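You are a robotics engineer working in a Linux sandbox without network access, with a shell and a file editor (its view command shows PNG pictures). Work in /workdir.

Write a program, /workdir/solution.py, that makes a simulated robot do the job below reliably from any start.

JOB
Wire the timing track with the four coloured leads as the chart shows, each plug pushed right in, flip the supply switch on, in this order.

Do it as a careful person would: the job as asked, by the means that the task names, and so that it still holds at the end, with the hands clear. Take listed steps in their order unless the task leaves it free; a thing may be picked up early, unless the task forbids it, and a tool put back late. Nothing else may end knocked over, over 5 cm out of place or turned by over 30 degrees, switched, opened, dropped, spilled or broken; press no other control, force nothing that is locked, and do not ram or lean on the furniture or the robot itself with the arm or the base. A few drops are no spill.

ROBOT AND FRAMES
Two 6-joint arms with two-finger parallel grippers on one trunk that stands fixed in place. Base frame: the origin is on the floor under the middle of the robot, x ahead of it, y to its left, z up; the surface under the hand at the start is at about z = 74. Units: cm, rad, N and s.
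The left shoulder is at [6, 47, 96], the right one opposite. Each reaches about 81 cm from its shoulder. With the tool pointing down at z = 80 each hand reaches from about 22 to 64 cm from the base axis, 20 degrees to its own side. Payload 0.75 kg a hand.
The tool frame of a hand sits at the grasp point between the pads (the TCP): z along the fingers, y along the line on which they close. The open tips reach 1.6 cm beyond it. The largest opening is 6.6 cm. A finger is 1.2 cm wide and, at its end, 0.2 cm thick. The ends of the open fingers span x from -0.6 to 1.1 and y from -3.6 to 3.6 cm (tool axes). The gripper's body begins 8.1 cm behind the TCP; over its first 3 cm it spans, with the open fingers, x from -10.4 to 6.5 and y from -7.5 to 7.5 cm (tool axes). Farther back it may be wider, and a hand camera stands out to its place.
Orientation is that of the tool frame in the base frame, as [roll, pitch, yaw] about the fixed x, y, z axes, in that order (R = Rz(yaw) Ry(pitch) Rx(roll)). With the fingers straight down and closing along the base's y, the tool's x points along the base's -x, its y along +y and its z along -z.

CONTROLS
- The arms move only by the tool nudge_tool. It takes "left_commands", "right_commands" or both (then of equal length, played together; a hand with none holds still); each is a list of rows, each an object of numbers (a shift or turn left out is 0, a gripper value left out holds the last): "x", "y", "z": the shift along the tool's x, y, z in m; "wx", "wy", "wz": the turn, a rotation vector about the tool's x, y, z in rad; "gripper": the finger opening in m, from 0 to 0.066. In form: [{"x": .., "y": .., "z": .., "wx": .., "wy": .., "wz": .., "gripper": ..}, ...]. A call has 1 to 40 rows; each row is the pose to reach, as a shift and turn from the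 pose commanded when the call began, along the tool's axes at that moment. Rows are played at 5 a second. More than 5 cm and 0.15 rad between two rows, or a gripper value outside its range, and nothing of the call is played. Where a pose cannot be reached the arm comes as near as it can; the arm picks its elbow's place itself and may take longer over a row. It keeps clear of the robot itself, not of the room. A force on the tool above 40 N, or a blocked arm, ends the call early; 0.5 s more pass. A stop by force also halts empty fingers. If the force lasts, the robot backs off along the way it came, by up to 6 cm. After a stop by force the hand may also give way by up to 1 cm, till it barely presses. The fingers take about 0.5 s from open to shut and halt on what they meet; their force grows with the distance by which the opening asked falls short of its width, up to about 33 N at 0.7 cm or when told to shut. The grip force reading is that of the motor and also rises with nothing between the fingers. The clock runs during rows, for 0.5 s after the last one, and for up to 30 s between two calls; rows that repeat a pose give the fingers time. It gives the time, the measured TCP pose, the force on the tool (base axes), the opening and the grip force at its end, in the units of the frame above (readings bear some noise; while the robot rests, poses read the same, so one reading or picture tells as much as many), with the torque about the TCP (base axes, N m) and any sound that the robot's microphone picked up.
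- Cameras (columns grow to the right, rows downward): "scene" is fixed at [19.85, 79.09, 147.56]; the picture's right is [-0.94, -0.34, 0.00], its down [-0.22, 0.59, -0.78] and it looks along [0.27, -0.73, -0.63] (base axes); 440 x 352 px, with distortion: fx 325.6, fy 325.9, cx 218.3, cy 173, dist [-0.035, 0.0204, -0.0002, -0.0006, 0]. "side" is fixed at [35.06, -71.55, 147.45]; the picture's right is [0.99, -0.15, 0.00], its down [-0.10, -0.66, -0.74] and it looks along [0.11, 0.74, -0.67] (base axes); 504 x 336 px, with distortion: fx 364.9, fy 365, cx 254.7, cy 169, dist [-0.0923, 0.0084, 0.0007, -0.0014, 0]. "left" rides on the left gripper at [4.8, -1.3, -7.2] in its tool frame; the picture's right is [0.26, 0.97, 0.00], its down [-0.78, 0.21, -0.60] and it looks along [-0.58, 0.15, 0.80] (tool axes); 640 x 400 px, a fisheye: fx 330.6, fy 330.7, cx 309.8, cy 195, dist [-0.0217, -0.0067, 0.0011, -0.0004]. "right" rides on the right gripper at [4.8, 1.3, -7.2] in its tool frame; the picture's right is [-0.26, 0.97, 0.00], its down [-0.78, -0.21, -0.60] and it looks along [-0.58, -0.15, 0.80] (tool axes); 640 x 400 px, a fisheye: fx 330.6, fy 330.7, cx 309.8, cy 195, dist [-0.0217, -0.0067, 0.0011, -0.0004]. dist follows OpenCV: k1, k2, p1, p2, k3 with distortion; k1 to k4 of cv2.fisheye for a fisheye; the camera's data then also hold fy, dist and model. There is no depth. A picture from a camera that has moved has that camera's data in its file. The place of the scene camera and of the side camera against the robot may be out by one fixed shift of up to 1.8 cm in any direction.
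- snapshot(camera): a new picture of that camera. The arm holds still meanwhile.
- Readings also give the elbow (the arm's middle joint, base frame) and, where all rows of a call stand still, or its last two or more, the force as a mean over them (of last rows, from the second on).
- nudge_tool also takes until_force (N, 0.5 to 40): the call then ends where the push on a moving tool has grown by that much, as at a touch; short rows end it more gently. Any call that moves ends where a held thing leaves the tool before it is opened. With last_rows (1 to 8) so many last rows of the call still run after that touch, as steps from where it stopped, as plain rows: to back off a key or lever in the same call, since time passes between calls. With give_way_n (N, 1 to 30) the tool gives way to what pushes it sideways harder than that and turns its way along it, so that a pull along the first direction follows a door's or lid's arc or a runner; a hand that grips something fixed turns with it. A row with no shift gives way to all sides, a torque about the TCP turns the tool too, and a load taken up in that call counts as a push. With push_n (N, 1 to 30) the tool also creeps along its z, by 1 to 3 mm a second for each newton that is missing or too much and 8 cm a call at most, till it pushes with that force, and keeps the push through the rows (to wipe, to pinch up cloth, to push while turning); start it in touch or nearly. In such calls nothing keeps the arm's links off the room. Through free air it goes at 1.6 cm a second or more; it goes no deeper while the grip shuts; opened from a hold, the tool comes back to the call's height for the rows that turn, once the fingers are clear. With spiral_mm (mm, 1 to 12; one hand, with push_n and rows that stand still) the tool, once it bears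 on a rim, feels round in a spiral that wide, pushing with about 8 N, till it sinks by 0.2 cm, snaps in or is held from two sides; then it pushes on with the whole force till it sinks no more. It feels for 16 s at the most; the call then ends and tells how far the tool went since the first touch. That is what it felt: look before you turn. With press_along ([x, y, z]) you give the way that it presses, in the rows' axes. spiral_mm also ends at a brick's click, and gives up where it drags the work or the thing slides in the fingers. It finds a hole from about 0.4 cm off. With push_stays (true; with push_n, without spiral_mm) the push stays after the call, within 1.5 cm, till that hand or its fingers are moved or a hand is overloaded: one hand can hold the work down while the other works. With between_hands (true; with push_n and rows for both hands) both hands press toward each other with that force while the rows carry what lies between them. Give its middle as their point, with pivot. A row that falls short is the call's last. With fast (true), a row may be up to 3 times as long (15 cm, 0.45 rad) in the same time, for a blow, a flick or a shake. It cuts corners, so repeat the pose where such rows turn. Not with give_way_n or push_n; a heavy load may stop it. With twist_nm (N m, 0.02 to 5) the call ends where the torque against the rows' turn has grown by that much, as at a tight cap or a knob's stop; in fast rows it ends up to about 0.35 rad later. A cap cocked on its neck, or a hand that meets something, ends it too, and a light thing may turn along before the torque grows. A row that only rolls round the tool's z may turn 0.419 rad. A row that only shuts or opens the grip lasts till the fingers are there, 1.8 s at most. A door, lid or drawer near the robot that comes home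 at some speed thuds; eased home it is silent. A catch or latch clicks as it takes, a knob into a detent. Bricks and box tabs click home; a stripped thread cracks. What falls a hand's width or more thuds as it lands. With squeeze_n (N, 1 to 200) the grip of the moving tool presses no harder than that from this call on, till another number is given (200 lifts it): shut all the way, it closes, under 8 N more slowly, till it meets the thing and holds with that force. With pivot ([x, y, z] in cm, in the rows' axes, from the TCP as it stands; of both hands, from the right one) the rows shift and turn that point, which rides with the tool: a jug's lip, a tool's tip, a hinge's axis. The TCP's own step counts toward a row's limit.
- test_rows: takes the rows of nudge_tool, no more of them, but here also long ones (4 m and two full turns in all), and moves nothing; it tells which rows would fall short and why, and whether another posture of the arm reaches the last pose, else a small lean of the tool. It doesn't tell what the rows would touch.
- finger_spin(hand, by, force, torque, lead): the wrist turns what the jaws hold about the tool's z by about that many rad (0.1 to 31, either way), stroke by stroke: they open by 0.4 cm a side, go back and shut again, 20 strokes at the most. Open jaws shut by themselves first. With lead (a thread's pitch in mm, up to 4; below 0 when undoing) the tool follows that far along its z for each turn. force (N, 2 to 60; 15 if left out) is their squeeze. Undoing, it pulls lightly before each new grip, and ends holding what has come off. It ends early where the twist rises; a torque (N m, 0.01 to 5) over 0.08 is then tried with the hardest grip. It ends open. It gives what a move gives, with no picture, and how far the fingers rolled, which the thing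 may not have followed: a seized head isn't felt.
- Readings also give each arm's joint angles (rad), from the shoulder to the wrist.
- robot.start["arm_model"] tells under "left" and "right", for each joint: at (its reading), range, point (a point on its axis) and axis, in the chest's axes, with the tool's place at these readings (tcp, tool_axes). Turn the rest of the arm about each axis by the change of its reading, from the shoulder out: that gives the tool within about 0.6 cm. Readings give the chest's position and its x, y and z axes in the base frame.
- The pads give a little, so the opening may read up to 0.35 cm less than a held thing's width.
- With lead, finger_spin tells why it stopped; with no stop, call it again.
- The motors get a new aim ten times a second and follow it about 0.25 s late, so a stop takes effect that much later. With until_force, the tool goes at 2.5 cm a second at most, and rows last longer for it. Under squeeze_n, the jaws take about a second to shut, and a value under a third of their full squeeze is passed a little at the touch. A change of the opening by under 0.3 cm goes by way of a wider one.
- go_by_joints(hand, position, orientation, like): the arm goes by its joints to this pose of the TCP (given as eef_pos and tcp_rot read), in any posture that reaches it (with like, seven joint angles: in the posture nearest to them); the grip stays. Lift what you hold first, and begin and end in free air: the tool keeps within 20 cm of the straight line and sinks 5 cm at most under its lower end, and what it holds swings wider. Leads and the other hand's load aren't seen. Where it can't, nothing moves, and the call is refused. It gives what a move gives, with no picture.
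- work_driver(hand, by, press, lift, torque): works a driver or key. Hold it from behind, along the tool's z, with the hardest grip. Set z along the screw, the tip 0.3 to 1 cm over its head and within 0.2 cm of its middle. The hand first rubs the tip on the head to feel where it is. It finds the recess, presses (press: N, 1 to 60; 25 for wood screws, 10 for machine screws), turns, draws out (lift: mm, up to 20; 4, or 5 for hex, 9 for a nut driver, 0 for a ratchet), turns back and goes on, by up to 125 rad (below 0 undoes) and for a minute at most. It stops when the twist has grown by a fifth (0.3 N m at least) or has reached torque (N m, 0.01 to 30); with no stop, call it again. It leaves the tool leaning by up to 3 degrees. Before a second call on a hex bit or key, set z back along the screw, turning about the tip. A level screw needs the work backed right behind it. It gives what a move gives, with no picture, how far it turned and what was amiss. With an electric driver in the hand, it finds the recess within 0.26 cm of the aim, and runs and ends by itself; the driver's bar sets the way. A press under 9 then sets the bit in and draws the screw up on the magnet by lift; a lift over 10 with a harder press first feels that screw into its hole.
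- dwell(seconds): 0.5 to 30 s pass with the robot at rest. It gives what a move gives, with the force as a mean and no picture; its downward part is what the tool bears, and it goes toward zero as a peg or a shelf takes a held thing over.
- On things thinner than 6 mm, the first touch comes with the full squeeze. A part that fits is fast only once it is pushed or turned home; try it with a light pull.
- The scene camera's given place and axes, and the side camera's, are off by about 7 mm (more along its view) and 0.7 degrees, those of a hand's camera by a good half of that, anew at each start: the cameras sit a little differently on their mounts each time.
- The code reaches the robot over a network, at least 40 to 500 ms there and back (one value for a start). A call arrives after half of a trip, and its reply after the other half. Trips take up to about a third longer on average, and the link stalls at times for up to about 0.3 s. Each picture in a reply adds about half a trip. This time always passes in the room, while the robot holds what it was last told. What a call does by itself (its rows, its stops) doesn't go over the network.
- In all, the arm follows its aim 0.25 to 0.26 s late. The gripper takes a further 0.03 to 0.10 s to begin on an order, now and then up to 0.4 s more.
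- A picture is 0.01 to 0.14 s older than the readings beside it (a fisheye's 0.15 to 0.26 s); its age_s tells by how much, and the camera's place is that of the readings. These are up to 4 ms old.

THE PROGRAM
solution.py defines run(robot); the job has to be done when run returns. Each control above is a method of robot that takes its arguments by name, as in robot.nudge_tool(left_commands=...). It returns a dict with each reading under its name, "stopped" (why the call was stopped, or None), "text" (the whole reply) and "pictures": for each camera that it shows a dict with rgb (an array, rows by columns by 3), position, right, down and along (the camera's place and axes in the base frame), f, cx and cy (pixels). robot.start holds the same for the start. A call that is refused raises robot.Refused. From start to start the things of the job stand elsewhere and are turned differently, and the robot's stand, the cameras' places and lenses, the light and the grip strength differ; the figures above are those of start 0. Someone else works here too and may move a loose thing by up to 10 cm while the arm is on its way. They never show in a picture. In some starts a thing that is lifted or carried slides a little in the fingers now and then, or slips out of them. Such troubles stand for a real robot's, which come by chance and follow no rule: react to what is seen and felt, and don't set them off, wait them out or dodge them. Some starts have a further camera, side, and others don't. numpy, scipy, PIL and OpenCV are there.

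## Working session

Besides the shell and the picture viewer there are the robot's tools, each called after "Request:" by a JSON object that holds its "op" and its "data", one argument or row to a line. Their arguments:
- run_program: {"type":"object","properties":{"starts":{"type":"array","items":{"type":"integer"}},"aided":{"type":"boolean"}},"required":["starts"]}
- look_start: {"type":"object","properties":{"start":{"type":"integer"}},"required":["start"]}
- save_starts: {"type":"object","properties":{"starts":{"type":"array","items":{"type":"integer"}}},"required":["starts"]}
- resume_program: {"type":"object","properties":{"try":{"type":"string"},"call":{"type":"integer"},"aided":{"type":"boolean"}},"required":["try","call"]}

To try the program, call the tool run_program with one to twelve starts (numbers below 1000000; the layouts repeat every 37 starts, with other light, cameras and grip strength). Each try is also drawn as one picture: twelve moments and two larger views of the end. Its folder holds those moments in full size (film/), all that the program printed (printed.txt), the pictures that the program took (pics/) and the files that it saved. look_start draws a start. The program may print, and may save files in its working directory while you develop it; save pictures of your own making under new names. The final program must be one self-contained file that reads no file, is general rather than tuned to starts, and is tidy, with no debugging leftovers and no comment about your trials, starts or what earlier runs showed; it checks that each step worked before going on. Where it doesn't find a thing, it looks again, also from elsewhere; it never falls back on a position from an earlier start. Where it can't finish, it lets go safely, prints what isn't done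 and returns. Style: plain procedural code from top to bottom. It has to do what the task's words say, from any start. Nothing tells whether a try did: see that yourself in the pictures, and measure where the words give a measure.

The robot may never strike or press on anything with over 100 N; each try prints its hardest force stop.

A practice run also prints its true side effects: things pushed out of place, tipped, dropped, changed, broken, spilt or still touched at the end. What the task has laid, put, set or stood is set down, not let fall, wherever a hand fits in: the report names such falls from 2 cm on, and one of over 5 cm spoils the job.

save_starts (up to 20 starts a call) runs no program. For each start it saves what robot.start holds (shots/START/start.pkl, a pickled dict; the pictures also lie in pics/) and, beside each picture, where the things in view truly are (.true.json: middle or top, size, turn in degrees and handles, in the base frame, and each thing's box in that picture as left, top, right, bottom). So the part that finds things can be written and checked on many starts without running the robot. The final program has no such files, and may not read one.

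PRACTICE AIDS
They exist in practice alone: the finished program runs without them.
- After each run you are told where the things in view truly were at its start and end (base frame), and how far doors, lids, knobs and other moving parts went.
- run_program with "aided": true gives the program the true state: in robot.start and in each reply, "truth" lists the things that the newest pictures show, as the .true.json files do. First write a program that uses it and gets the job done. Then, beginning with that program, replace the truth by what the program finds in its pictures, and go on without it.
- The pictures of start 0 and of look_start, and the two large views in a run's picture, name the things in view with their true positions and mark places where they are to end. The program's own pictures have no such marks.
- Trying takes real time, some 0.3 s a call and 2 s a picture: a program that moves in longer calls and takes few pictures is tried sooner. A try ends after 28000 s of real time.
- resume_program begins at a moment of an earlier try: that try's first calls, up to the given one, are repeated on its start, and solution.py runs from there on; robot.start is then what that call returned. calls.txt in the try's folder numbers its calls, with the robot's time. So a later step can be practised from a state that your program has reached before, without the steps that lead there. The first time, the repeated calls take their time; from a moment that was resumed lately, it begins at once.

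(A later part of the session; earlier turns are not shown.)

```bash
cd /workdir; cat src/f_work.py
```

```text
# ---------------------------------------------------------------- picking up and laying down

CARRY_HEIGHT = 5.1  # of the fingertips: just clear of the leads that are plugged in
IN_HAND = np.array([0.2, 0.06, 0.2, 0.2, 0.08, 0.015])
PLUG_WIDTHS, LEAD_WIDTHS = (0.9, 1.33), (0.12, 0.39)  # what the opening reads with them in the fingers
# How the fingers stand over a plug or lead: tilted ahead, rolled about it, turned against it, how open, how far ahead.
Grip = namedtuple("Grip", "tilt roll skew opening ahead", defaults=(0.0, 0.0, NARROW, 0.0))


def grip_pose(spot, grip, height=0.0):
    """The tool with the fingertips astride a spot, the lower one at this height over the table."""
    height += 0.54 * abs(np.sin(grip.tilt)) + grip.opening / 2 * abs(np.sin(grip.roll))
    return (rigid([*spot[:2, 3], height], [0, 0, heading(spot) + grip.skew])
            @ tool_pose(np.array([grip.ahead, 0.45 * grip.roll, 0]), 0.0, grip.tilt, grip.roll))


def hover_pose(spot, grip):
    return grip_pose(spot, grip) @ rigid([0.8, 0, -7])


def can_grip(cell, hand, spot, grip, margin=0.0):
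    return all(clearance(cell, tool, grip.opening) > 0.55 and ease(hand, posture(cell, hand, tool)) > margin
               for tool in (grip_pose(spot, grip), hover_pose(spot, grip)))


def touch_down(cell, hand, tool):
    """Lowers the hand to a pose on the table, and on until it no longer follows."""
    for depth in np.arange(0.25, 1.3, 0.25):
        move(cell, hand, nudged(tool, [0, 0, -depth]), stride=0.6, free=False)
        if true_tool(cell, hand)[2, 3] - tool[2, 3] + depth > 0.27:
            return


def reach_down(cell, hand, spot, grip, find):
    """Sets the open fingertips on the table astride a spot, which find(view, spot, close) sights anew on the way."""
    def sight(close):
        found = find(look_at_table(cell, hand), spot, close)
        if found is None or clearance(cell, grip_pose(found, grip), grip.opening) < 0.2:
            say('lost', found is None or clearance(cell, grip_pose(found, grip), grip.opening))  #D
            raise GiveUp("the lead doesn't lie as it did")
        say('sight', pose_text(found))  #D
        return found

    travel(cell, hand, hover_pose(spot, grip), NARROW)
    spot = sight(False)
    for _ in range(2):
        move(cell, hand, grip_pose(spot, grip, 1.8), stride=2.0, opening=grip.opening)
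        spot = sight(True)
        touch_down(cell, hand, grip_pose(spot, grip))
        spot = sight(True)
        miss = step_between(grip_pose(spot, grip), true_tool(cell, hand))[:3] @ spot[:3, :3]
        say('miss', miss)  #D
        if all(abs(miss) < [0.6, 0.26 * grip.opening, 0.6]):
            return spot
        shift(cell, hand, [0, 0, 3])
    raise GiveUp("the fingers don't come down astride the lead")


def take_hold(cell, hand, colour, pose, grip, widths):
    """Shuts the fingers on what lies between them at this pose, and checks its width. Rolled, they sink as they shut."""
    if grip.roll:
        sink = 0.3 + (grip.opening - widths[1]) / 2 * abs(np.sin(grip.roll))
        shift(cell, hand, [0, 0, -sink], 0.15, opening=widths[1] + 0.25, free=False)
    tool = true_tool(cell, hand)
    hand.load = SimpleNamespace(colour=colour, pose=inv(tool) @ pose, origin=tool, widths=widths)
    set_opening(cell, hand, 0)
    check_hold(hand)


def check_hold(hand):
    if not hand.load.widths[0] < hand.width < hand.load.widths[1]:
        raise GiveUp(f"the {hand.name} fingers don't hold just what they should")


def pick(cell, hand, plug, grip):
    """Grips a plug on the table from behind."""
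    def find(view, spot, close):
        pose = spot @ rigid(-GRIP_POINT)
        for other in [] if close else spot_plugs(view, plug.colour):
            if norm(step_between(pose, other.pose) * [1, 1, 1, 0, 0, 5]) < 3:
                return other.pose @ rigid(GRIP_POINT)
        pose, match = fit_plug(view, plug.colour, pose, ON_TABLE * [1, 1, 3, 1, 1, 1])
        say('match', match)  #D
        return pose @ rigid(GRIP_POINT) if match > (0.5 if close else 0.7) else None

    cell.misses[plug.colour] += 1
    spot = reach_down(cell, hand, plug.pose @ rigid(GRIP_POINT), grip, find)
    take_hold(cell, hand, plug.colour, spot @ rigid(-GRIP_POINT), grip, PLUG_WIDTHS)


def carrying_way(start, goal, height=CARRY_HEIGHT):
    """The poses by which a hand carries a lead: up, then low along the boxes, to above its goal."""
    first, last = carry(start, FINGER_TIP), carry(goal, FINGER_TIP)
    raised, above = nudged(start, [0, 0, height - first[2]]), nudged(goal, [0, 0, height - last[2]])
    return [raised, nudged(raised, [np.clip(first[0], -15, -10) - first[0], 0.15 * (last[1] - first[1]), 0]),
            nudged(above, [min(-10 - last[0], 0), 0, 0]), above]


def lay_down(cell, hand, tool):
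    """Sets down what the hand holds, with the tool at this pose."""
    if norm(step_between(true_tool(cell, hand), tool)) > 1:
        move(cell, hand, *carrying_way(true_tool(cell, hand), tool), nudged(tool, [0, 0, 1.5]))
        touch_down(cell, hand, tool)
    let_go(cell, hand)


def let_go(cell, hand):
    """Opens the fingers and lifts them off."""
    hand.load = None
    set_opening(cell, hand, max(hand.width, min(hand.width + 1.3, NARROW)))
    if true_tool(cell, hand)[2, 3] < 7:
        shift(cell, hand, -6 * true_tool(cell, hand)[:3, 2])


def recover(cell, hand):
    """After a step that failed: lays back what the hand still holds, or at least sets it down, and lifts it off."""
    tool = true_tool(cell, hand)
    tip = carry(tool, FINGER_TIP)
    if hand.load and hand.width > 0.12:
        for goal in (hand.load.origin, nudged(tool, [min(-9 - tip[0], 0), 0, 0.3 - tip[2]])):
            with suppress(GiveUp):
                return lay_down(cell, hand, goal)
    with suppress(GiveUp):
        let_go(cell, hand)


def lay_aside(cell, hand, plug, grip, spot):
    """Lays a plug where it's easier to take, or where the other hand can take it."""
    pick(cell, hand, plug, grip)
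    lay_down(cell, hand, grip_pose(spot, Grip(grip.tilt)))
    cell.misses[plug.colour], cell.on_top = 0, plug.colour


def pull_clear(cell, hand, colour, spot, grip, goal, height):
    """Takes a lead at a spot and draws it along at a height, so that its plug comes to lie free."""
    cell.pulled.append(spot)
    spot = reach_down(cell, hand, spot, grip, lambda view, near, close: find_lead(view, colour, near, close))
    take_hold(cell, hand, colour, spot, grip, LEAD_WIDTHS)
    raised = nudged(true_tool(cell, hand), [0, 0, height])
    move(cell, hand, raised, grip_pose(goal, grip, height), grip_pose(goal, grip, 0.5), stride=2.0)
    let_go(cell, hand)
    cell.misses[colour] = 0


# ---------------------------------------------------------------- plugging in

TILTS = [0.35, 0.45, 0.25, 0.57]
IN_SOCKET = np.array([0.5, 0.03, 0.03, 0.2, 0.03, 0.02])


def socket_pose(socket, tilt, roll, back=0.0):
    """The tool when the plug that it holds is this far from home."""
    tip = socket_place(socket) + turn([roll, 0, 0]) @ (GRIP_POINT - [back, 0, 0.45])
    return tool_pose(tip, 0.0, tilt, roll)


def approaches(cell, socket):
    """The hands that reach a socket, each with a tilt and a roll toward its own side, the easiest first.

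    Tilt and roll keep the elbow bent, without which a push goes astray.
    """
    ways = []
    for hand, tilt in product(cell.hands, TILTS):
        for roll in -hand.side * np.radians([0, 8, 16, 24, 32]):
            ahead, home, before = (socket_pose(socket, tilt, roll, back) for back in (-1.5, 0, 5))
            room = distance_to_obstacles(carry(home, hand_points(NARROW)), set(cell.seated) - {socket}).min()
            if room > 0.7 and within_reach(cell, hand, ahead, home, before, margin=0.02):
                elbow = posture(cell, hand, home)[2]
                if elbow > 0.88:
                    ways.append((abs(roll) + 2 * abs(tilt - TILT) + 4 * max(1.1 - elbow, 0), (hand, tilt, roll)))
                if elbow > 1.1:
                    break
    return [way for _, way in sorted(ways, key=lambda way: way[0])]


def load_pose(cell, hand):
    return true_tool(cell, hand) @ hand.load.pose


def pin_place(cell, hand, socket):
    """Where the tip of the held plug's pin is, from the mouth of a socket."""
    return carry(load_pose(cell, hand), [PINS[hand.load.colour][0], 0, 0]) - socket_place(socket)


def fit_held_plug(view, tool, load):
    """Lays the outline of a plug in the fingers on the picture: as it sat, or else as it may have slid and tipped."""
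    def fit(pose, slide=(0, 0, 0), tip=0.0, flat=False):
        roll, pitch = np.arctan2(-pose[1, 2], pose[1, 1]), np.arctan2(-pose[2, 0], pose[0, 0])
        between_pads = (rigid(carry(pose, GRIP_POINT + slide) * [1, 0, 1], [0, pitch + tip, 0])
                        @ rigid(-GRIP_POINT, [0 if flat else roll, 0, 0]))
        pose, match = fit_plug(view, load.colour, tool @ between_pads, IN_HAND)
        return inv(tool) @ pose, match

    pose, match = fit(load.pose)
    if match > 0.8:
        return pose, match
    others = [fit(load.pose, [x, 0, z], tip, flat=True)
              for x, z, tip in product((-0.5, 0, 0.5), (-0.2, 0.3), (-0.4, -0.2, 0, 0.2))]
    others = [fit(other) for other, _ in sorted(others, key=lambda other: -other[1])[:6]]
    other, better = max(others, key=lambda other: other[1])
    return (other, better) if better > match + 0.1 else (pose, match)


def look_at_load(cell, hand):
    """Sees how the plug sits in the fingers, and where the hand is before the boxes. Tells whether it saw the plug."""
    check_hold(hand)
    view, load, tool = look(cell, hand), hand.load, true_tool(cell, hand)
    pose, match = fit_held_plug(view, tool, load)
    if match > 0.55:
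        load.pose = pose
    covered = shadow(view, [carry(tool @ load.pose, part) for part in plug_solids(load.colour)], margin=2)
    locate(cell, hand, view, covered | seated_shadow(cell, view))
    say('load', pose_text(rigid(rotation=[0, np.pi, 0]) @ load.pose), match, 'at', pose_text(load_pose(cell, hand)))  #D
    view.fits = [(load.colour, inv(hand.mount) @ load.pose, match)]  #D
    return match > 0.55


def aligned_pose(cell, hand, socket, depth):
    """The tool when its plug points straight into the socket, with the pin's tip this deep."""
    axes = load_pose(cell, hand)[:3, :3]
    home = rigid(socket_place(socket), turn(np.cross(axes[:, 0], [1, 0, 0])) @ axes) @ inv(hand.load.pose)
    joints = posture(cell, hand, home)
    if clearance(cell, home, NARROW) < 0.2 or ease(hand, joints) < -0.03 or joints[2] < 0.75:
        raise GiveUp("the plug sits badly in the fingers")
    return nudged(home, [depth - PINS[hand.load.colour][0], 0, 0])


def line_up(cell, hand, socket, aside):
    """Brings the pin's tip just before the socket, this far aside. Each run starts from behind, for like friction."""
    offset = aside
    for _ in range(4):
        move(cell, hand, *(nudged(aligned_pose(cell, hand, socket, depth), offset) for depth in (-0.85, -0.2)),
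             stride=0.25, free=False)
        miss = (pin_place(cell, hand, socket) - aside) * [0, 1, 1]
        say('line', miss)  #D
        if norm(miss) < 0.14:
            return
        offset = offset - 0.6 * miss


def try_socket(cell, hand, socket):
    """Feels lightly for the socket with the pin and, once it has entered, pushes on. Tells whether it snapped in."""
    log = [pin_place(cell, hand, socket)]  #D
    press(cell, hand, yielding(cell, hand) * [1, 0.5, 0.5], 8, push_n=5)
    log.append(pin_place(cell, hand, socket))  #D
    snapped = push_home(cell, hand, socket)
    say('RESULT', socket, hand.name, *log, pin_place(cell, hand, socket), snapped)  #D
    return snapped


def push_home(cell, hand, socket):
    """Pushes on the held plug for as long as its pin is in the socket. Tells whether it snapped in."""
    snapped = False
    for force in (12, 16):
        depth, *aside = pin_place(cell, hand, socket)
        if not snapped and depth > 0.2 * PINS[hand.load.colour][0] and norm(aside) < 0.2 + 0.1 * depth:
            snapped = "snap" in press(cell, hand, yielding(cell, hand) * [1, 0.45, 0.3], 3, push_n=force, spiral_mm=1)
    realign(cell, hand)
    return snapped


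def next_aim(failures):
    """How far aside of where it's seen a socket most likely is, if the pin didn't enter at these places."""
    places = np.mgrid[0:1, -0.4:0.41:0.05, -0.4:0.41:0.05].reshape(3, -1).T
    odds = np.exp(-(norm(places, axis=1) / 0.21) ** 2)
    for failure in failures:
        odds *= 1 - 0.8 * np.exp(-(norm((places - failure)[:, 1:], axis=1) / 0.18) ** 2)
    return places[odds.argmax()]


def seat(cell, hand, socket):
    """Brings the plug that the hand holds before a socket home, and lets go of it."""
    cell.unchecked.append(socket)
    failures = []
    while len(failures) < 6:
        move(cell, hand, aligned_pose(cell, hand, socket, -1.1), stride=0.6)
        if not look_at_load(cell, hand) and failures:
            break
        line_up(cell, hand, socket, next_aim(failures))
        if try_socket(cell, hand, socket):
            cell.seated[socket] = hand.load.colour
            return let_go(cell, hand)
        failures.append(pin_place(cell, hand, socket))
        shift(cell, hand, [-1.8 * failures[-1][0] - 1.1, 0, 0], 0.4, free=False)
    raise GiveUp(f"the plug doesn't go into {socket}")


def plug_in(cell, hand, plug, grip, socket, roll):
    """Takes a plug from the table and pushes it home in a socket."""
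    pick(cell, hand, plug, grip)
    cell.misses[plug.colour] += 2
    move(cell, hand, *carrying_way(true_tool(cell, hand), socket_pose(socket, grip.tilt, roll, 4.0)))
    cell.misses[plug.colour] = 0
    if not look_at_load(cell, hand):
        shift(cell, hand, [-2, 0, 0])
        if not look_at_load(cell, hand):
            raise GiveUp("the plug has shifted in the fingers")
    seat(cell, hand, socket)


def gap_at(view, socket):
    """How far the plug stands out of its socket in this view; None if none is seen there."""
    colour = colour_for(socket)
    pose, match = fit_plug(view, colour, rigid(socket_place(socket)), IN_SOCKET)
    body = shadow(view, [carry(pose, plug_solids(colour)[0])]) & ~view.hidden
    say('gap', socket, socket_place(socket)[0] - pose[0, 3], match, view.colours[colour][body].mean())  #D
    if match > 0.55 and view.colours[colour][body].sum() > 0.6 * body.sum():
        return socket_place(socket)[0] - pose[0, 3]
    return None


def check_socket(cell, socket):
    """Looks whether a socket's plug is right in, and pushes it home if it stands out."""
    ways = approaches(cell, socket)
    if not ways:
        raise GiveUp(f"no hand reaches {socket}")
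    (hand, tilt, roll), empty = ways[0], cell.popped
    make_room(cell, hand)
    for aside in (0, 2, -1):
        above = nudged(socket_pose(socket, tilt, roll, 1.0) @ rigid([0, 0, -6]), [0, hand.side * aside, 0])
        travel(cell, hand, above, 4.0)
        view = look(cell, hand)
        empty |= any(mark.socket == socket for mark in locate(cell, hand, view))
        gap = gap_at(view, socket)
        if gap is not None and abs(gap) < 0.27:
            cell.seated[socket] = colour_for(socket)
            return
        if gap is not None and gap > 0:
            tool = socket_pose(socket, tilt, roll, gap)
            move(cell, hand, tool @ rigid([0, 0, -3]), tool, stride=1.0, opening=NARROW, free=False)
            take_hold(cell, hand, colour_for(socket), rigid(socket_place(socket) - [gap, 0, 0]), Grip(tilt), PLUG_WIDTHS)
            push_home(cell, hand, socket)
            let_go(cell, hand)
    if empty:
        cell.seated.pop(socket, None)
```

```bash
cd /workdir; cat src/g_plan.py src/e_look.py
```

```text
# ---------------------------------------------------------------- choosing the next step

HOOKING_LENGTH = 11  # cm behind the fingers, within which a lead takes along what lies across it
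# Grips, the surest first. Rolled or askew, a hand leans away from the boxes.
FIRM_GRIPS = [Grip(tilt, roll, opening=2.3 if roll else NARROW)
              for roll in (0, 0.2, -0.2, 0.3, -0.3, 0.4, -0.4) for tilt in TILTS]
LIGHT_GRIPS = [Grip(0.0), Grip(-0.25)] + [Grip(0.15, roll, opening=2.3) for roll in (0.4, -0.4, 0.5, -0.5)]
# Grips on a bare lead, by how doubtful they are; each leans either way and faces either end.
LEAD_GRIPS = {doubt: [Grip(tilt, way * roll, way * skew + about, opening, 0.8 * tilt)
                      for tilt, roll, skew, opening in grips
                      for way in ((1, -1) if roll or skew else (1,)) for about in (0, np.pi)]
              for doubt, grips in ((0.0, [(0.1, 0, 0, 2.0), (0.3, 0, 0, 2.0), (0.1, 0.25, 0, 1.6)]),
                                   (0.3, [(0.45, 0, 0.5, 2.2), (0.6, 0, 0.75, NARROW)]),
                                   (1.2, [(0.1, 0.36, 0, 1.4), (0.1, 0.45, 0, 1.4), (0.1, 0.5, 0, 1.1)]))}


def on_table(places):
    return (places[:, 0] > TABLE_X[0] + 4) & (places[:, 1] > TABLE_Y[0] + 7) & (places[:, 1] < TABLE_Y[1] - 5)


def slack(cell, colour, places, used=0.0):
    """How much of a lead that is plugged in at one end is to spare with a point of it at these places."""
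    for socket in CHART[colour]:
        if socket in cell.seated:
            return LEAD_LENGTH - used - norm(places - socket_place(socket) - PLUG_TAIL, axis=-1)
    return LEAD_LENGTH + 0 * places[..., 0]


def fenced(cell, colour, start, goals):
    """Whether the straight ways to these goals cross another lead that hangs between its two sockets."""
    plan = sum(plan * (name != colour and not empty_sockets(cell, name)) for name, plan in cell.plan.items())
    return on_plan(plan, np.linspace(start, goals, 100)).max(0) > 0.4


def overhang(cell, plug, start, goals, used=0.0):
    """How far a loose lead, held this far from a plug and brought to these goals, may get over the table's edge.

    It bows out toward the robot or, being stiff, shoves its other plug along.
    """
    others = [other for other in cell.loose[plug.colour] if other is not plug]
    if not others:
        return 0 * goals[..., 0]
    x, y, _ = carry(others[0].pose, PLUG_TAIL)
    bow = 0.4 * np.sqrt(np.maximum((LEAD_LENGTH - used) ** 2 - (goals[..., 1] - y) ** 2, 0))
    shove = goals[..., 1] - start[1] - max(TABLE_Y[1] - 6 - y, 0)
    return np.maximum(TABLE_X[0] + 2 + bow - (goals[..., 0] + x) / 2, np.maximum(shove, 0))


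def hooks(spots, crossings, held, ways):
    """Whether a lead, held at this one of its spots and carried these ways, would hook one that crosses it."""
    places = np.reshape([(spots[crossing] - spots[held])[:3, 3] for crossing in crossings
                         if held <= crossing < held + HOOKING_LENGTH], (-1, 3)) - spots[held][:3, 0]
    return (ways @ places.T > (places ** 2).sum(1)).any(-1)


def can_carry(cell, hand, start, goal):
    way = [start, *carrying_way(start, goal), goal]
    return (within_reach(cell, hand, *way)
            and all(clearance(cell, tool, 2 * PLUG_RADIUS) > 0.5 for tool in way_through(cell, hand, way)))


def plan_plugging(cell, socket, plug):
    """The step that takes a plug straight to its socket, or None."""
    spot, steps = plug.pose @ rigid(GRIP_POINT), []
    for rank, (hand, tilt, roll) in enumerate(approaches(cell, socket)):
        grip = next((grip for grip in FIRM_GRIPS if grip.tilt == tilt and can_grip(cell, hand, spot, grip)), None)
        if grip and can_carry(cell, hand, grip_pose(spot, grip), socket_pose(socket, tilt, roll, 4)):
            steps.append((0.09 * rank + abs(grip.roll), (plug_in, hand, plug, grip, socket, roll)))
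    return min(steps, key=lambda step: step[0])[1] if steps else None


def plan_laying_aside(cell, socket, plug):
    """The step that lays a plug on a free spot from which it can be taken to its socket, or None."""
    start = plug.pose @ rigid(GRIP_POINT)
    givers = [(hand, grip) for grip, hand in product(FIRM_GRIPS + LIGHT_GRIPS, cell.hands)
              if can_grip(cell, hand, start, grip)]
    takers = [(hand, Grip(tilt)) for hand, tilt, _ in approaches(cell, socket)[:3]]
    spots = [rigid([x, y - cell.state[1], 0], [0, 0, yaw])
             for x, y, yaw in product(range(-23, -9, 2), range(-8, 9, 2), np.radians(range(-75, 76, 25)))]

    def cost(spot):
        return (25 * crowding(cell, plug.colour, spot, 3.0, 3.0) + 0.03 * (norm((spot - start)[:2, 3]) - spot[0, 3])
                + 0.25 * overhang(cell, plug, start[:3, 3], spot[:3, 3])
                + 0.5 * abs(wrapped(heading(spot) - heading(start))) + 0.1 * cell.chance.random())

    for spot in sorted(spots, key=cost) if givers else []:
        if (slack(cell, plug.colour, carry(spot, [-3, 0, 0])) > 3 and norm((spot - start)[:2, 3]) > 3
                and overhang(cell, plug, start[:3, 3], spot[:3, 3]) < 6
                and any(can_grip(cell, hand, spot, grip, margin=0.06) for hand, grip in takers)):
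            for hand, grip in givers[:2]:
                if (can_grip(cell, hand, spot, Grip(grip.tilt))
                        and can_carry(cell, hand, grip_pose(start, grip), grip_pose(spot, Grip(grip.tilt)))):
                    return lay_aside, hand, plug, grip, spot
    return None


def rate_pulls(cell, plug, spots, crossings, held, ways, takers):
    """How bad it is to draw a plug's lead these ways, held at this one of its spots; infinite where it won't do.

    The plug follows fully along the lead, and sideways the less, the farther from it the lead is held.
    """
    place, start = spots[held][:3, 3], carry(plug.pose, GRIP_POINT)
    goals, span = place + ways, norm(start - place)
    ahead = (start - place) / span
    pushed = ways @ ahead
    trail = span * ahead - max(1 - 8 / span, 0) * (ways - np.outer(pushed, ahead))
    trail /= norm(trail, axis=1)[:, None]
    ends = goals + span * trail

    taken = np.max([plan for colour, plan in cell.plan.items() if colour != plug.colour], axis=0) > 0.5
    room = PLAN_STEP * cv2.distanceTransform((~taken).astype(np.uint8), cv2.DIST_L2, 5)
    rooms = on_plan(room, ends - trail * np.arange(10)[:, None, None])
    still_under = np.max([0 * pushed] + [np.minimum(crossing + pushed + 7, HOOKING_LENGTH - crossing - pushed)
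                                         for crossing in crossings if crossing < HOOKING_LENGTH], axis=0)
    apart, over = distance_to_obstacles(ends, cell.seated), overhang(cell, plug, place, goals, held)
    wrists = carry(boxes_in_base(cell.state), ends - 7 * trail)
    reach = np.min([norm((wrists - hand.points[1])[:, :2], axis=1) for hand in takers], axis=0)
    gains = (0.5 * (np.minimum(rooms[0], 4) + np.minimum(rooms.min(0), 1.5) + np.minimum(apart, 6))
             + 0.3 * np.minimum(ends[:, 0] + cell.state[0] - TRUNK_FRONT, 11) + np.minimum(trail[:, 0], 0))
    costs = (0.03 * norm(ways, axis=1) + 0.005 * held * np.maximum(pushed, 0) + 0.15 * still_under
             + 0.01 * reach + 0.12 * np.maximum(reach - 52, 0) + 0.15 * np.maximum(goals[:, 1] + 20 - TABLE_Y[1], 0)
             + 0.25 * over + hooks(spots, crossings, held, ways) + fenced(cell, plug.colour, place, goals) - gains)
    unseen = 0 if plug.clarity else max(slack(cell, plug.colour, spots[-1][:3, 3], len(spots)), 0)
    fine = (on_table(goals) & on_table(ends) & (goals[:, 0] < -7) & (norm(ends - start, axis=1) > 3) & (over < 6)
            & ((pushed < 0) | (apart > 3) & (plug.clarity > 0)) & (slack(cell, plug.colour, goals, unseen + held) > 4))
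    if plug.clarity and not cell.misses[plug.colour]:
        fine &= costs < costs[norm(ways, axis=1).argmin()]
    return np.where(fine, costs + 0.2 * cell.chance.random(len(ways)), np.inf)


def plan_pulling(cell, socket, plug):
    """The step that draws a plug by its lead to where there's room around it, and out from under others; or None."""
    ways, options = np.array([[x, y, 0] for x, y in product(range(-20, 21, 2), repeat=2)]), []
    spots, crossings = trace_from(cell, plug)
    takers = [hand for hand, _, _ in approaches(cell, socket)] or cell.hands
    for held, spot in list(enumerate(spots))[3:30]:
        if crowding(cell, plug.colour, spot, 1.4) <= 0.02:
            costs = (rate_pulls(cell, plug, spots, crossings, held, ways, takers) + 0.04 * held
                     + 0.15 * sum(abs(crossing - held) < 7 for crossing in crossings)
                     + sum(norm((spot - tried)[:2, 3]) < 3 for tried in cell.pulled))
            places = [spot[:3, 3] + ways[best] for best in costs.argsort()[:6] if costs[best] < np.inf]
            options += [(costs.min() + doubt, spot, places, grips) for doubt, grips in LEAD_GRIPS.items() if places]
    for _, spot, places, grips in sorted(options, key=lambda option: option[0]):
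        for grip, hand in product(grips, cell.hands):
            for place in places if can_grip(cell, hand, spot, grip) else []:
                goal = rigid(place, spot[:3, :3])
                height = CARRY_HEIGHT if fenced(cell, plug.colour, spot[:3, 3], place[None]).any() else 2.5
                ends = grip_pose(spot, grip, height), grip_pose(goal, grip, height)
                if (can_grip(cell, hand, goal, grip) and within_reach(cell, hand, *ends)
                        and all(clearance(cell, tool, 0.4) > 0.5 for tool in line(*ends))):
                    return pull_clear, hand, plug.colour, spot, grip, goal, height
    return None


def order_of_work(cell):
    """The sockets in an order in which no lead is laid over plugs that are still to be taken.

    The two leads nearest to the boxes go first, their outer ends before those on the timer.
    """
    colours = sorted(CHART, key=lambda colour: -np.mean([plug.pose[0, 3] for plug in cell.loose[colour]] or [0]))
    return ([CHART[colour][end] for end in (1, 0) for colour in colours[:2]]
            + [CHART[colour][end] for colour in colours[2:] for end in (1, 0)])


def choose_step(cell, order):
    """The next step, as a function with its hand and further arguments, or None. What has failed comes later."""
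    options = []
    for colour, sockets in CHART.items():
        empty, loose = empty_sockets(cell, colour), cell.loose[colour]
        middle = np.mean([SOCKETS[socket][1] for socket in sockets])
        for socket in empty if loose else []:
            plug = max(loose, key=lambda plug: plug.pose[1, 3] * (SOCKETS[socket][1] - middle))
            doubt = 3 * (len(empty) - len(loose))
            way = socket_place(socket) - [10, 0, 0] - plug.pose[:3, 3]
            hard = (1.5 * (plug_crowding(cell, plug) > 0.03) + 0.2 * cell.misses[colour]
                    + 0.8 * (colour != cell.on_top and hooks(*trace_from(cell, plug), 0, way)))
            options += [(doubt + hard, plan_plugging, socket, plug), (doubt + 0.55, plan_pulling, socket, plug),
                        (doubt + hard + 0.5, plan_laying_aside, socket, plug)]
        if empty:
            known = [socket_place(socket) for socket in sockets if socket not in empty] + [plug.pose[:3, 3] for plug in loose]
            end = lost_end(cell, colour, known[0] if known else np.zeros(3))
            if end is not None:
                unseen = SimpleNamespace(colour=colour, pose=end @ rigid(-PLUG_TAIL), clarity=0)
                options.append((0.5 if len(loose) < len(empty) else 4, plan_pulling, empty[0], unseen))

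    def cost(option):
        extra, planner, socket, _ = option
        return extra + 0.6 * order.index(socket) + 0.1 * cell.tries[socket, planner] ** 2

    for _, planner, socket, plug in sorted(options, key=cost):
        step = planner(cell, socket, plug)
        if step:
            cell.tries[socket, planner] += 1
            say('STEP', socket, step[0].__name__, step[1].name, *[pose_text(a) if np.ndim(a) == 2 else np.array(a) for a in step[3:]])  #D
            return step
    return None


def wire(cell):
    """Plugs all in, with a new look at the table before each step. Each socket is checked at once and at the end."""
    fruitless, order, verified = 0, None, False
    while not verified or cell.unchecked or len(cell.seated) < len(SOCKETS):
        if fruitless > 4 or cell.stops > 10 or sum(cell.tries.values()) > 50:
            raise GiveUp("a plug can't be found, reached or pushed in")
        if sum(cell.tries.values()) > 22: raise GiveUp("dev limit")  #D
        try:
            if cell.unchecked:
                check_socket(cell, cell.unchecked.pop(0))
            elif len(cell.seated) == len(SOCKETS):
                cell.unchecked, verified = list(SOCKETS), True
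            else:
                fruitless, verified = fruitless + 1, False
                survey(cell, 3 * (fruitless - 1))
                order = order or order_of_work(cell)
                step = choose_step(cell, order)
                if step:
                    action, hand, *arguments = step
                    fruitless, cell.on_top = 0, None
                    make_room(cell, hand)
                    action(cell, hand, *arguments)
        except GiveUp:
            say('SETBACK', sys.exc_info()[1])  #D
            recover(cell, lower_first(cell)[0])


# ---------------------------------------------------------------- looking around

TILT = 0.35  # of the fingers, ahead from the vertical
PLAN_STEP = 0.2  # cm between the points of the plan of the table
# From where each hand reads the print at first: x, y and z of the fingertips, and the way it faces.
LOOKOUTS = {
    "left": [(-13, 27, 10, -0.26), (-10, 36, 7, 0.3), (-15, 33, 12, -0.4), (-13, 24, 11, 0.0), (-12, 42, 10, 0.0)],
    "right": [(-13, 2, 10, 0.26), (-10, 3, 7, 0.7), (-15, 6, 12, 0.5), (-13, -3, 11, 0.4), (-12, 9, 10, 0.3)],
}
# From where a hand looks down on the table: x of the fingertips, how far to its own side of the middle, and its tilt.
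OVERVIEWS = [(-21, 7, -0.08), (-16.5, 19, 0.03), (-26, 19, -0.16)]


def park(cell, hand, inward=0.26):
    """Raises the open hand over its own side of the table, out of the other one's way."""
    tool = tool_pose(np.array([36, hand.side * 34, TABLE_HEIGHT + 29]), -hand.side * inward)
    tool = inv(boxes_in_base(cell.state)) @ tool
    if norm(step_between(true_tool(cell, hand), tool) * [1, 1, 1, 20, 20, 20]) > 3:
        travel(cell, hand, tool, WIDE)


def make_room(cell, hand):
    park(cell, cell.hands[hand.side > 0])


def lower_first(cell):
    return sorted(cell.hands, key=lambda hand: hand.read[2, 3])


def get_bearings(cell):
    """Finds how the cameras sit on the hands, and where the boxes are for either arm."""
    pictures, unknown = cell.robot.start["pictures"], cell.cov.copy()
    for hand in cell.hands:
        hand.calibrated = calibrate_mount(hand, make_view(pictures[hand.name], None))
        realign(cell, hand)
    for inward in (0.26, 0.6, 0.0, 0.26):
        cell.state[3:], cell.cov[:] = 0, unknown
        with suppress(GiveUp):
            if find_timer(cell, pictures.values()):
                for hand in cell.hands:
                    make_room(cell, hand)
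                    calibrate_arm(cell, hand)
                return
        for hand in lower_first(cell):
            park(cell, hand, inward)
        pictures = {name: cell.robot.snapshot(camera=name)["pictures"][name] for name in pictures}
    raise GiveUp("the boxes aren't to be seen")


def calibrate_arm(cell, hand):
    """Looks at the print until two views in a row bear each other out."""
    before, agreeing = (cell.state.copy(), cell.cov.copy()), 0
    for *tip, yaw in LOOKOUTS[hand.name] * 2:
        travel(cell, hand, tool_pose(np.array(tip), yaw, TILT), WIDE)
        view = look(cell, hand)
        hand.calibrated = hand.calibrated or calibrate_mount(hand, view)
        agreeing = agreeing + 1 if hand.calibrated and len(locate(cell, hand, view)) >= 6 else 0
        if agreeing == 2:
            return
        if not agreeing:
            cell.state[:], cell.cov[:] = before
    raise GiveUp(f"the {hand.name} camera doesn't find the boxes")


def seated_shadow(cell, view):
    return shadow(view, [part + socket_place(socket) for socket, colour in cell.seated.items()
                         for part in plug_solids(colour)[:3]], margin=2)


def look_at_boxes(cell, hand):
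    view = look(cell, hand)
    view.marks = locate(cell, hand, view, seated_shadow(cell, view))
    return view


def look_at_table(cell, hand):
    """A view in which neither the boxes nor the plugs in them count as leads."""
    view = look_at_boxes(cell, hand)
    near = [box for box in OBSTACLES if (box.mean(0) - view.pose[:3, 3]) @ view.pose[:3, 2] > 0]
    view.colours["black"] &= ~shadow(view, [np.array(list(product(*box.T))) for box in near])
    for socket, colour in cell.seated.items():
        view.colours[colour] &= ~shadow(view, [plug_solids(colour)[0] + socket_place(socket)], margin=4)
    return view


def empty_sockets(cell, colour):
    return [socket for socket in CHART[colour] if socket not in cell.seated]


def survey(cell, aside):
    """Looks over the table with both hands. Draws a plan of each colour, and notes the loose plugs."""
    x, y = np.mgrid[TABLE_X[0]:TABLE_X[1]:PLAN_STEP, TABLE_Y[0]:TABLE_Y[1]:PLAN_STEP]
    places = np.dstack([x, y, 0 * x + 0.3])
    cell.plan, nearest, plugs = {colour: np.zeros(x.shape, np.float32) for colour in CHART}, 0 * x + 56, []
    for hand, (ahead, outward, tilt) in product(lower_first(cell), OVERVIEWS):
        tip = np.array([ahead, 16 + hand.side * (outward + aside), 32])
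        tool = tool_pose(tip, -hand.side * (0.26 + 0.02 * aside), tilt)
        if within_reach(cell, hand, tool, margin=0.05):
            travel(cell, hand, tool, WIDE)
            view = look_at_table(cell, hand)
            pixels, distance = project(view, places), norm(places - view.pose[:3, 3], axis=2)
            better = (sample(grown(view.hidden, 2), pixels, 1) < 0.01) & (distance < nearest)
            nearest[better] = distance[better]
            for colour in CHART:
                cell.plan[colour][better] = sample(view.colours[colour], pixels)[better]
                if empty_sockets(cell, colour):
                    plugs += spot_plugs(view, colour)
    dark = np.pad(cell.plan["black"], 11, "edge")
    cell.plan["black"] = cv2.morphologyEx(dark, cv2.MORPH_TOPHAT, np.ones((11, 11)))[11:-11, 11:-11]
    cell.loose = {colour: [] for colour in CHART}
    for plug in sorted(plugs, key=lambda plug: -plug.clarity):
        known = cell.loose[plug.colour]
        if (len(known) < len(empty_sockets(cell, plug.colour))
                and all(norm(other.pose[:3, 3] - plug.pose[:3, 3]) > 5 for other in known)):
            known.append(plug)
            say('plug', plug.colour, pose_text(plug.pose), plug.clarity, 'crowd', plug_crowding(cell, plug))  #D


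def on_plan(plan, points):
    return sample(plan, (points[..., 1::-1] - [TABLE_Y[0], TABLE_X[0]]) / PLAN_STEP)


def crowding(cell, colour, spot, length=1.0, width=1.7):
    """How much of the room about a spot on a lead is taken by other leads, or by its own turns."""
    along, across = np.mgrid[-length:length:11j, -width:width:21j]
    points = carry(spot, np.dstack([along, across, 0 * along]))
    return np.max([on_plan(plan, points) * ((name != colour) | (abs(across) > 1.2))
                   for name, plan in cell.plan.items()], axis=0).mean()


def plug_crowding(cell, plug):
    """How much is in the way of the fingers at a plug, or would be lifted by its nose."""
    return max(crowding(cell, plug.colour, plug.pose @ rigid(GRIP_POINT)),
               0.3 * crowding(cell, plug.colour, plug.pose @ rigid([0.3, 0, 0]), 1.1, 1.2))


def follow_lead(cell, colour, spot):
    """Spots along a lead, a cm apart, back from the given one and as far as the lead can be made out."""
    plan = cv2.GaussianBlur(cell.plan[colour], (0, 0), 1)
    spots, unseen = [rigid([*spot[:2, 3], 0.2], [0, 0, heading(spot)])], 0
    bends = np.linspace(-0.6, 0.6, 25)
    ways = -np.c_[np.cos(bends), np.sin(bends), 0 * bends]
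    while len(spots) < LEAD_LENGTH and unseen < 3:
        scores = on_plan(plan, carry(spots[-1], ways[:, None] * np.linspace(0.5, 2, 7)[:, None])).mean(1)
        best = (scores - 0.2 * abs(bends)).argmax()
        unseen = unseen + 1 if scores[best] < 0.15 else 0
        spots.append(spots[-1] @ rigid(ways[best], [0, 0, bends[best]]))
    return spots[:len(spots) - unseen]


def trace_from(cell, plug):
    """The spots along a plug's lead, and the numbers of those at which it meets another."""
    spots = follow_lead(cell, plug.colour, plug.pose @ rigid(PLUG_TAIL))
    return spots, [number for number, spot in enumerate(spots) if crowding(cell, plug.colour, spot, 0.5, 0.7) > 0.04]


def lost_end(cell, colour, known):
    """Where a lead passes out of sight, on the longest stretch that leads away from its known end; or None."""
    seeds = np.argwhere(cell.plan[colour] > 0.6) * PLAN_STEP + [TABLE_X[0], TABLE_Y[0]]
    seeds = seeds[(seeds[:, 0] > TABLE_X[0] + 3) & (seeds[:, 0] < -3) & (seeds[:, 1] < TABLE_Y[1] - 3)]
    longest = []
    for x, y in cell.chance.permutation(seeds)[:25]:
        end = follow_lead(cell, colour, rigid([x, y, 0], [0, 0, cell.chance.uniform(0, 2 * np.pi)]))[-1]
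        longest = max(longest, follow_lead(cell, colour, end @ ABOUT_TURN), key=len)
    if len(longest) < 8:
        return None
    return max(longest[0], longest[-1] @ ABOUT_TURN, key=lambda end: norm(end[:3, 3] - known))
```

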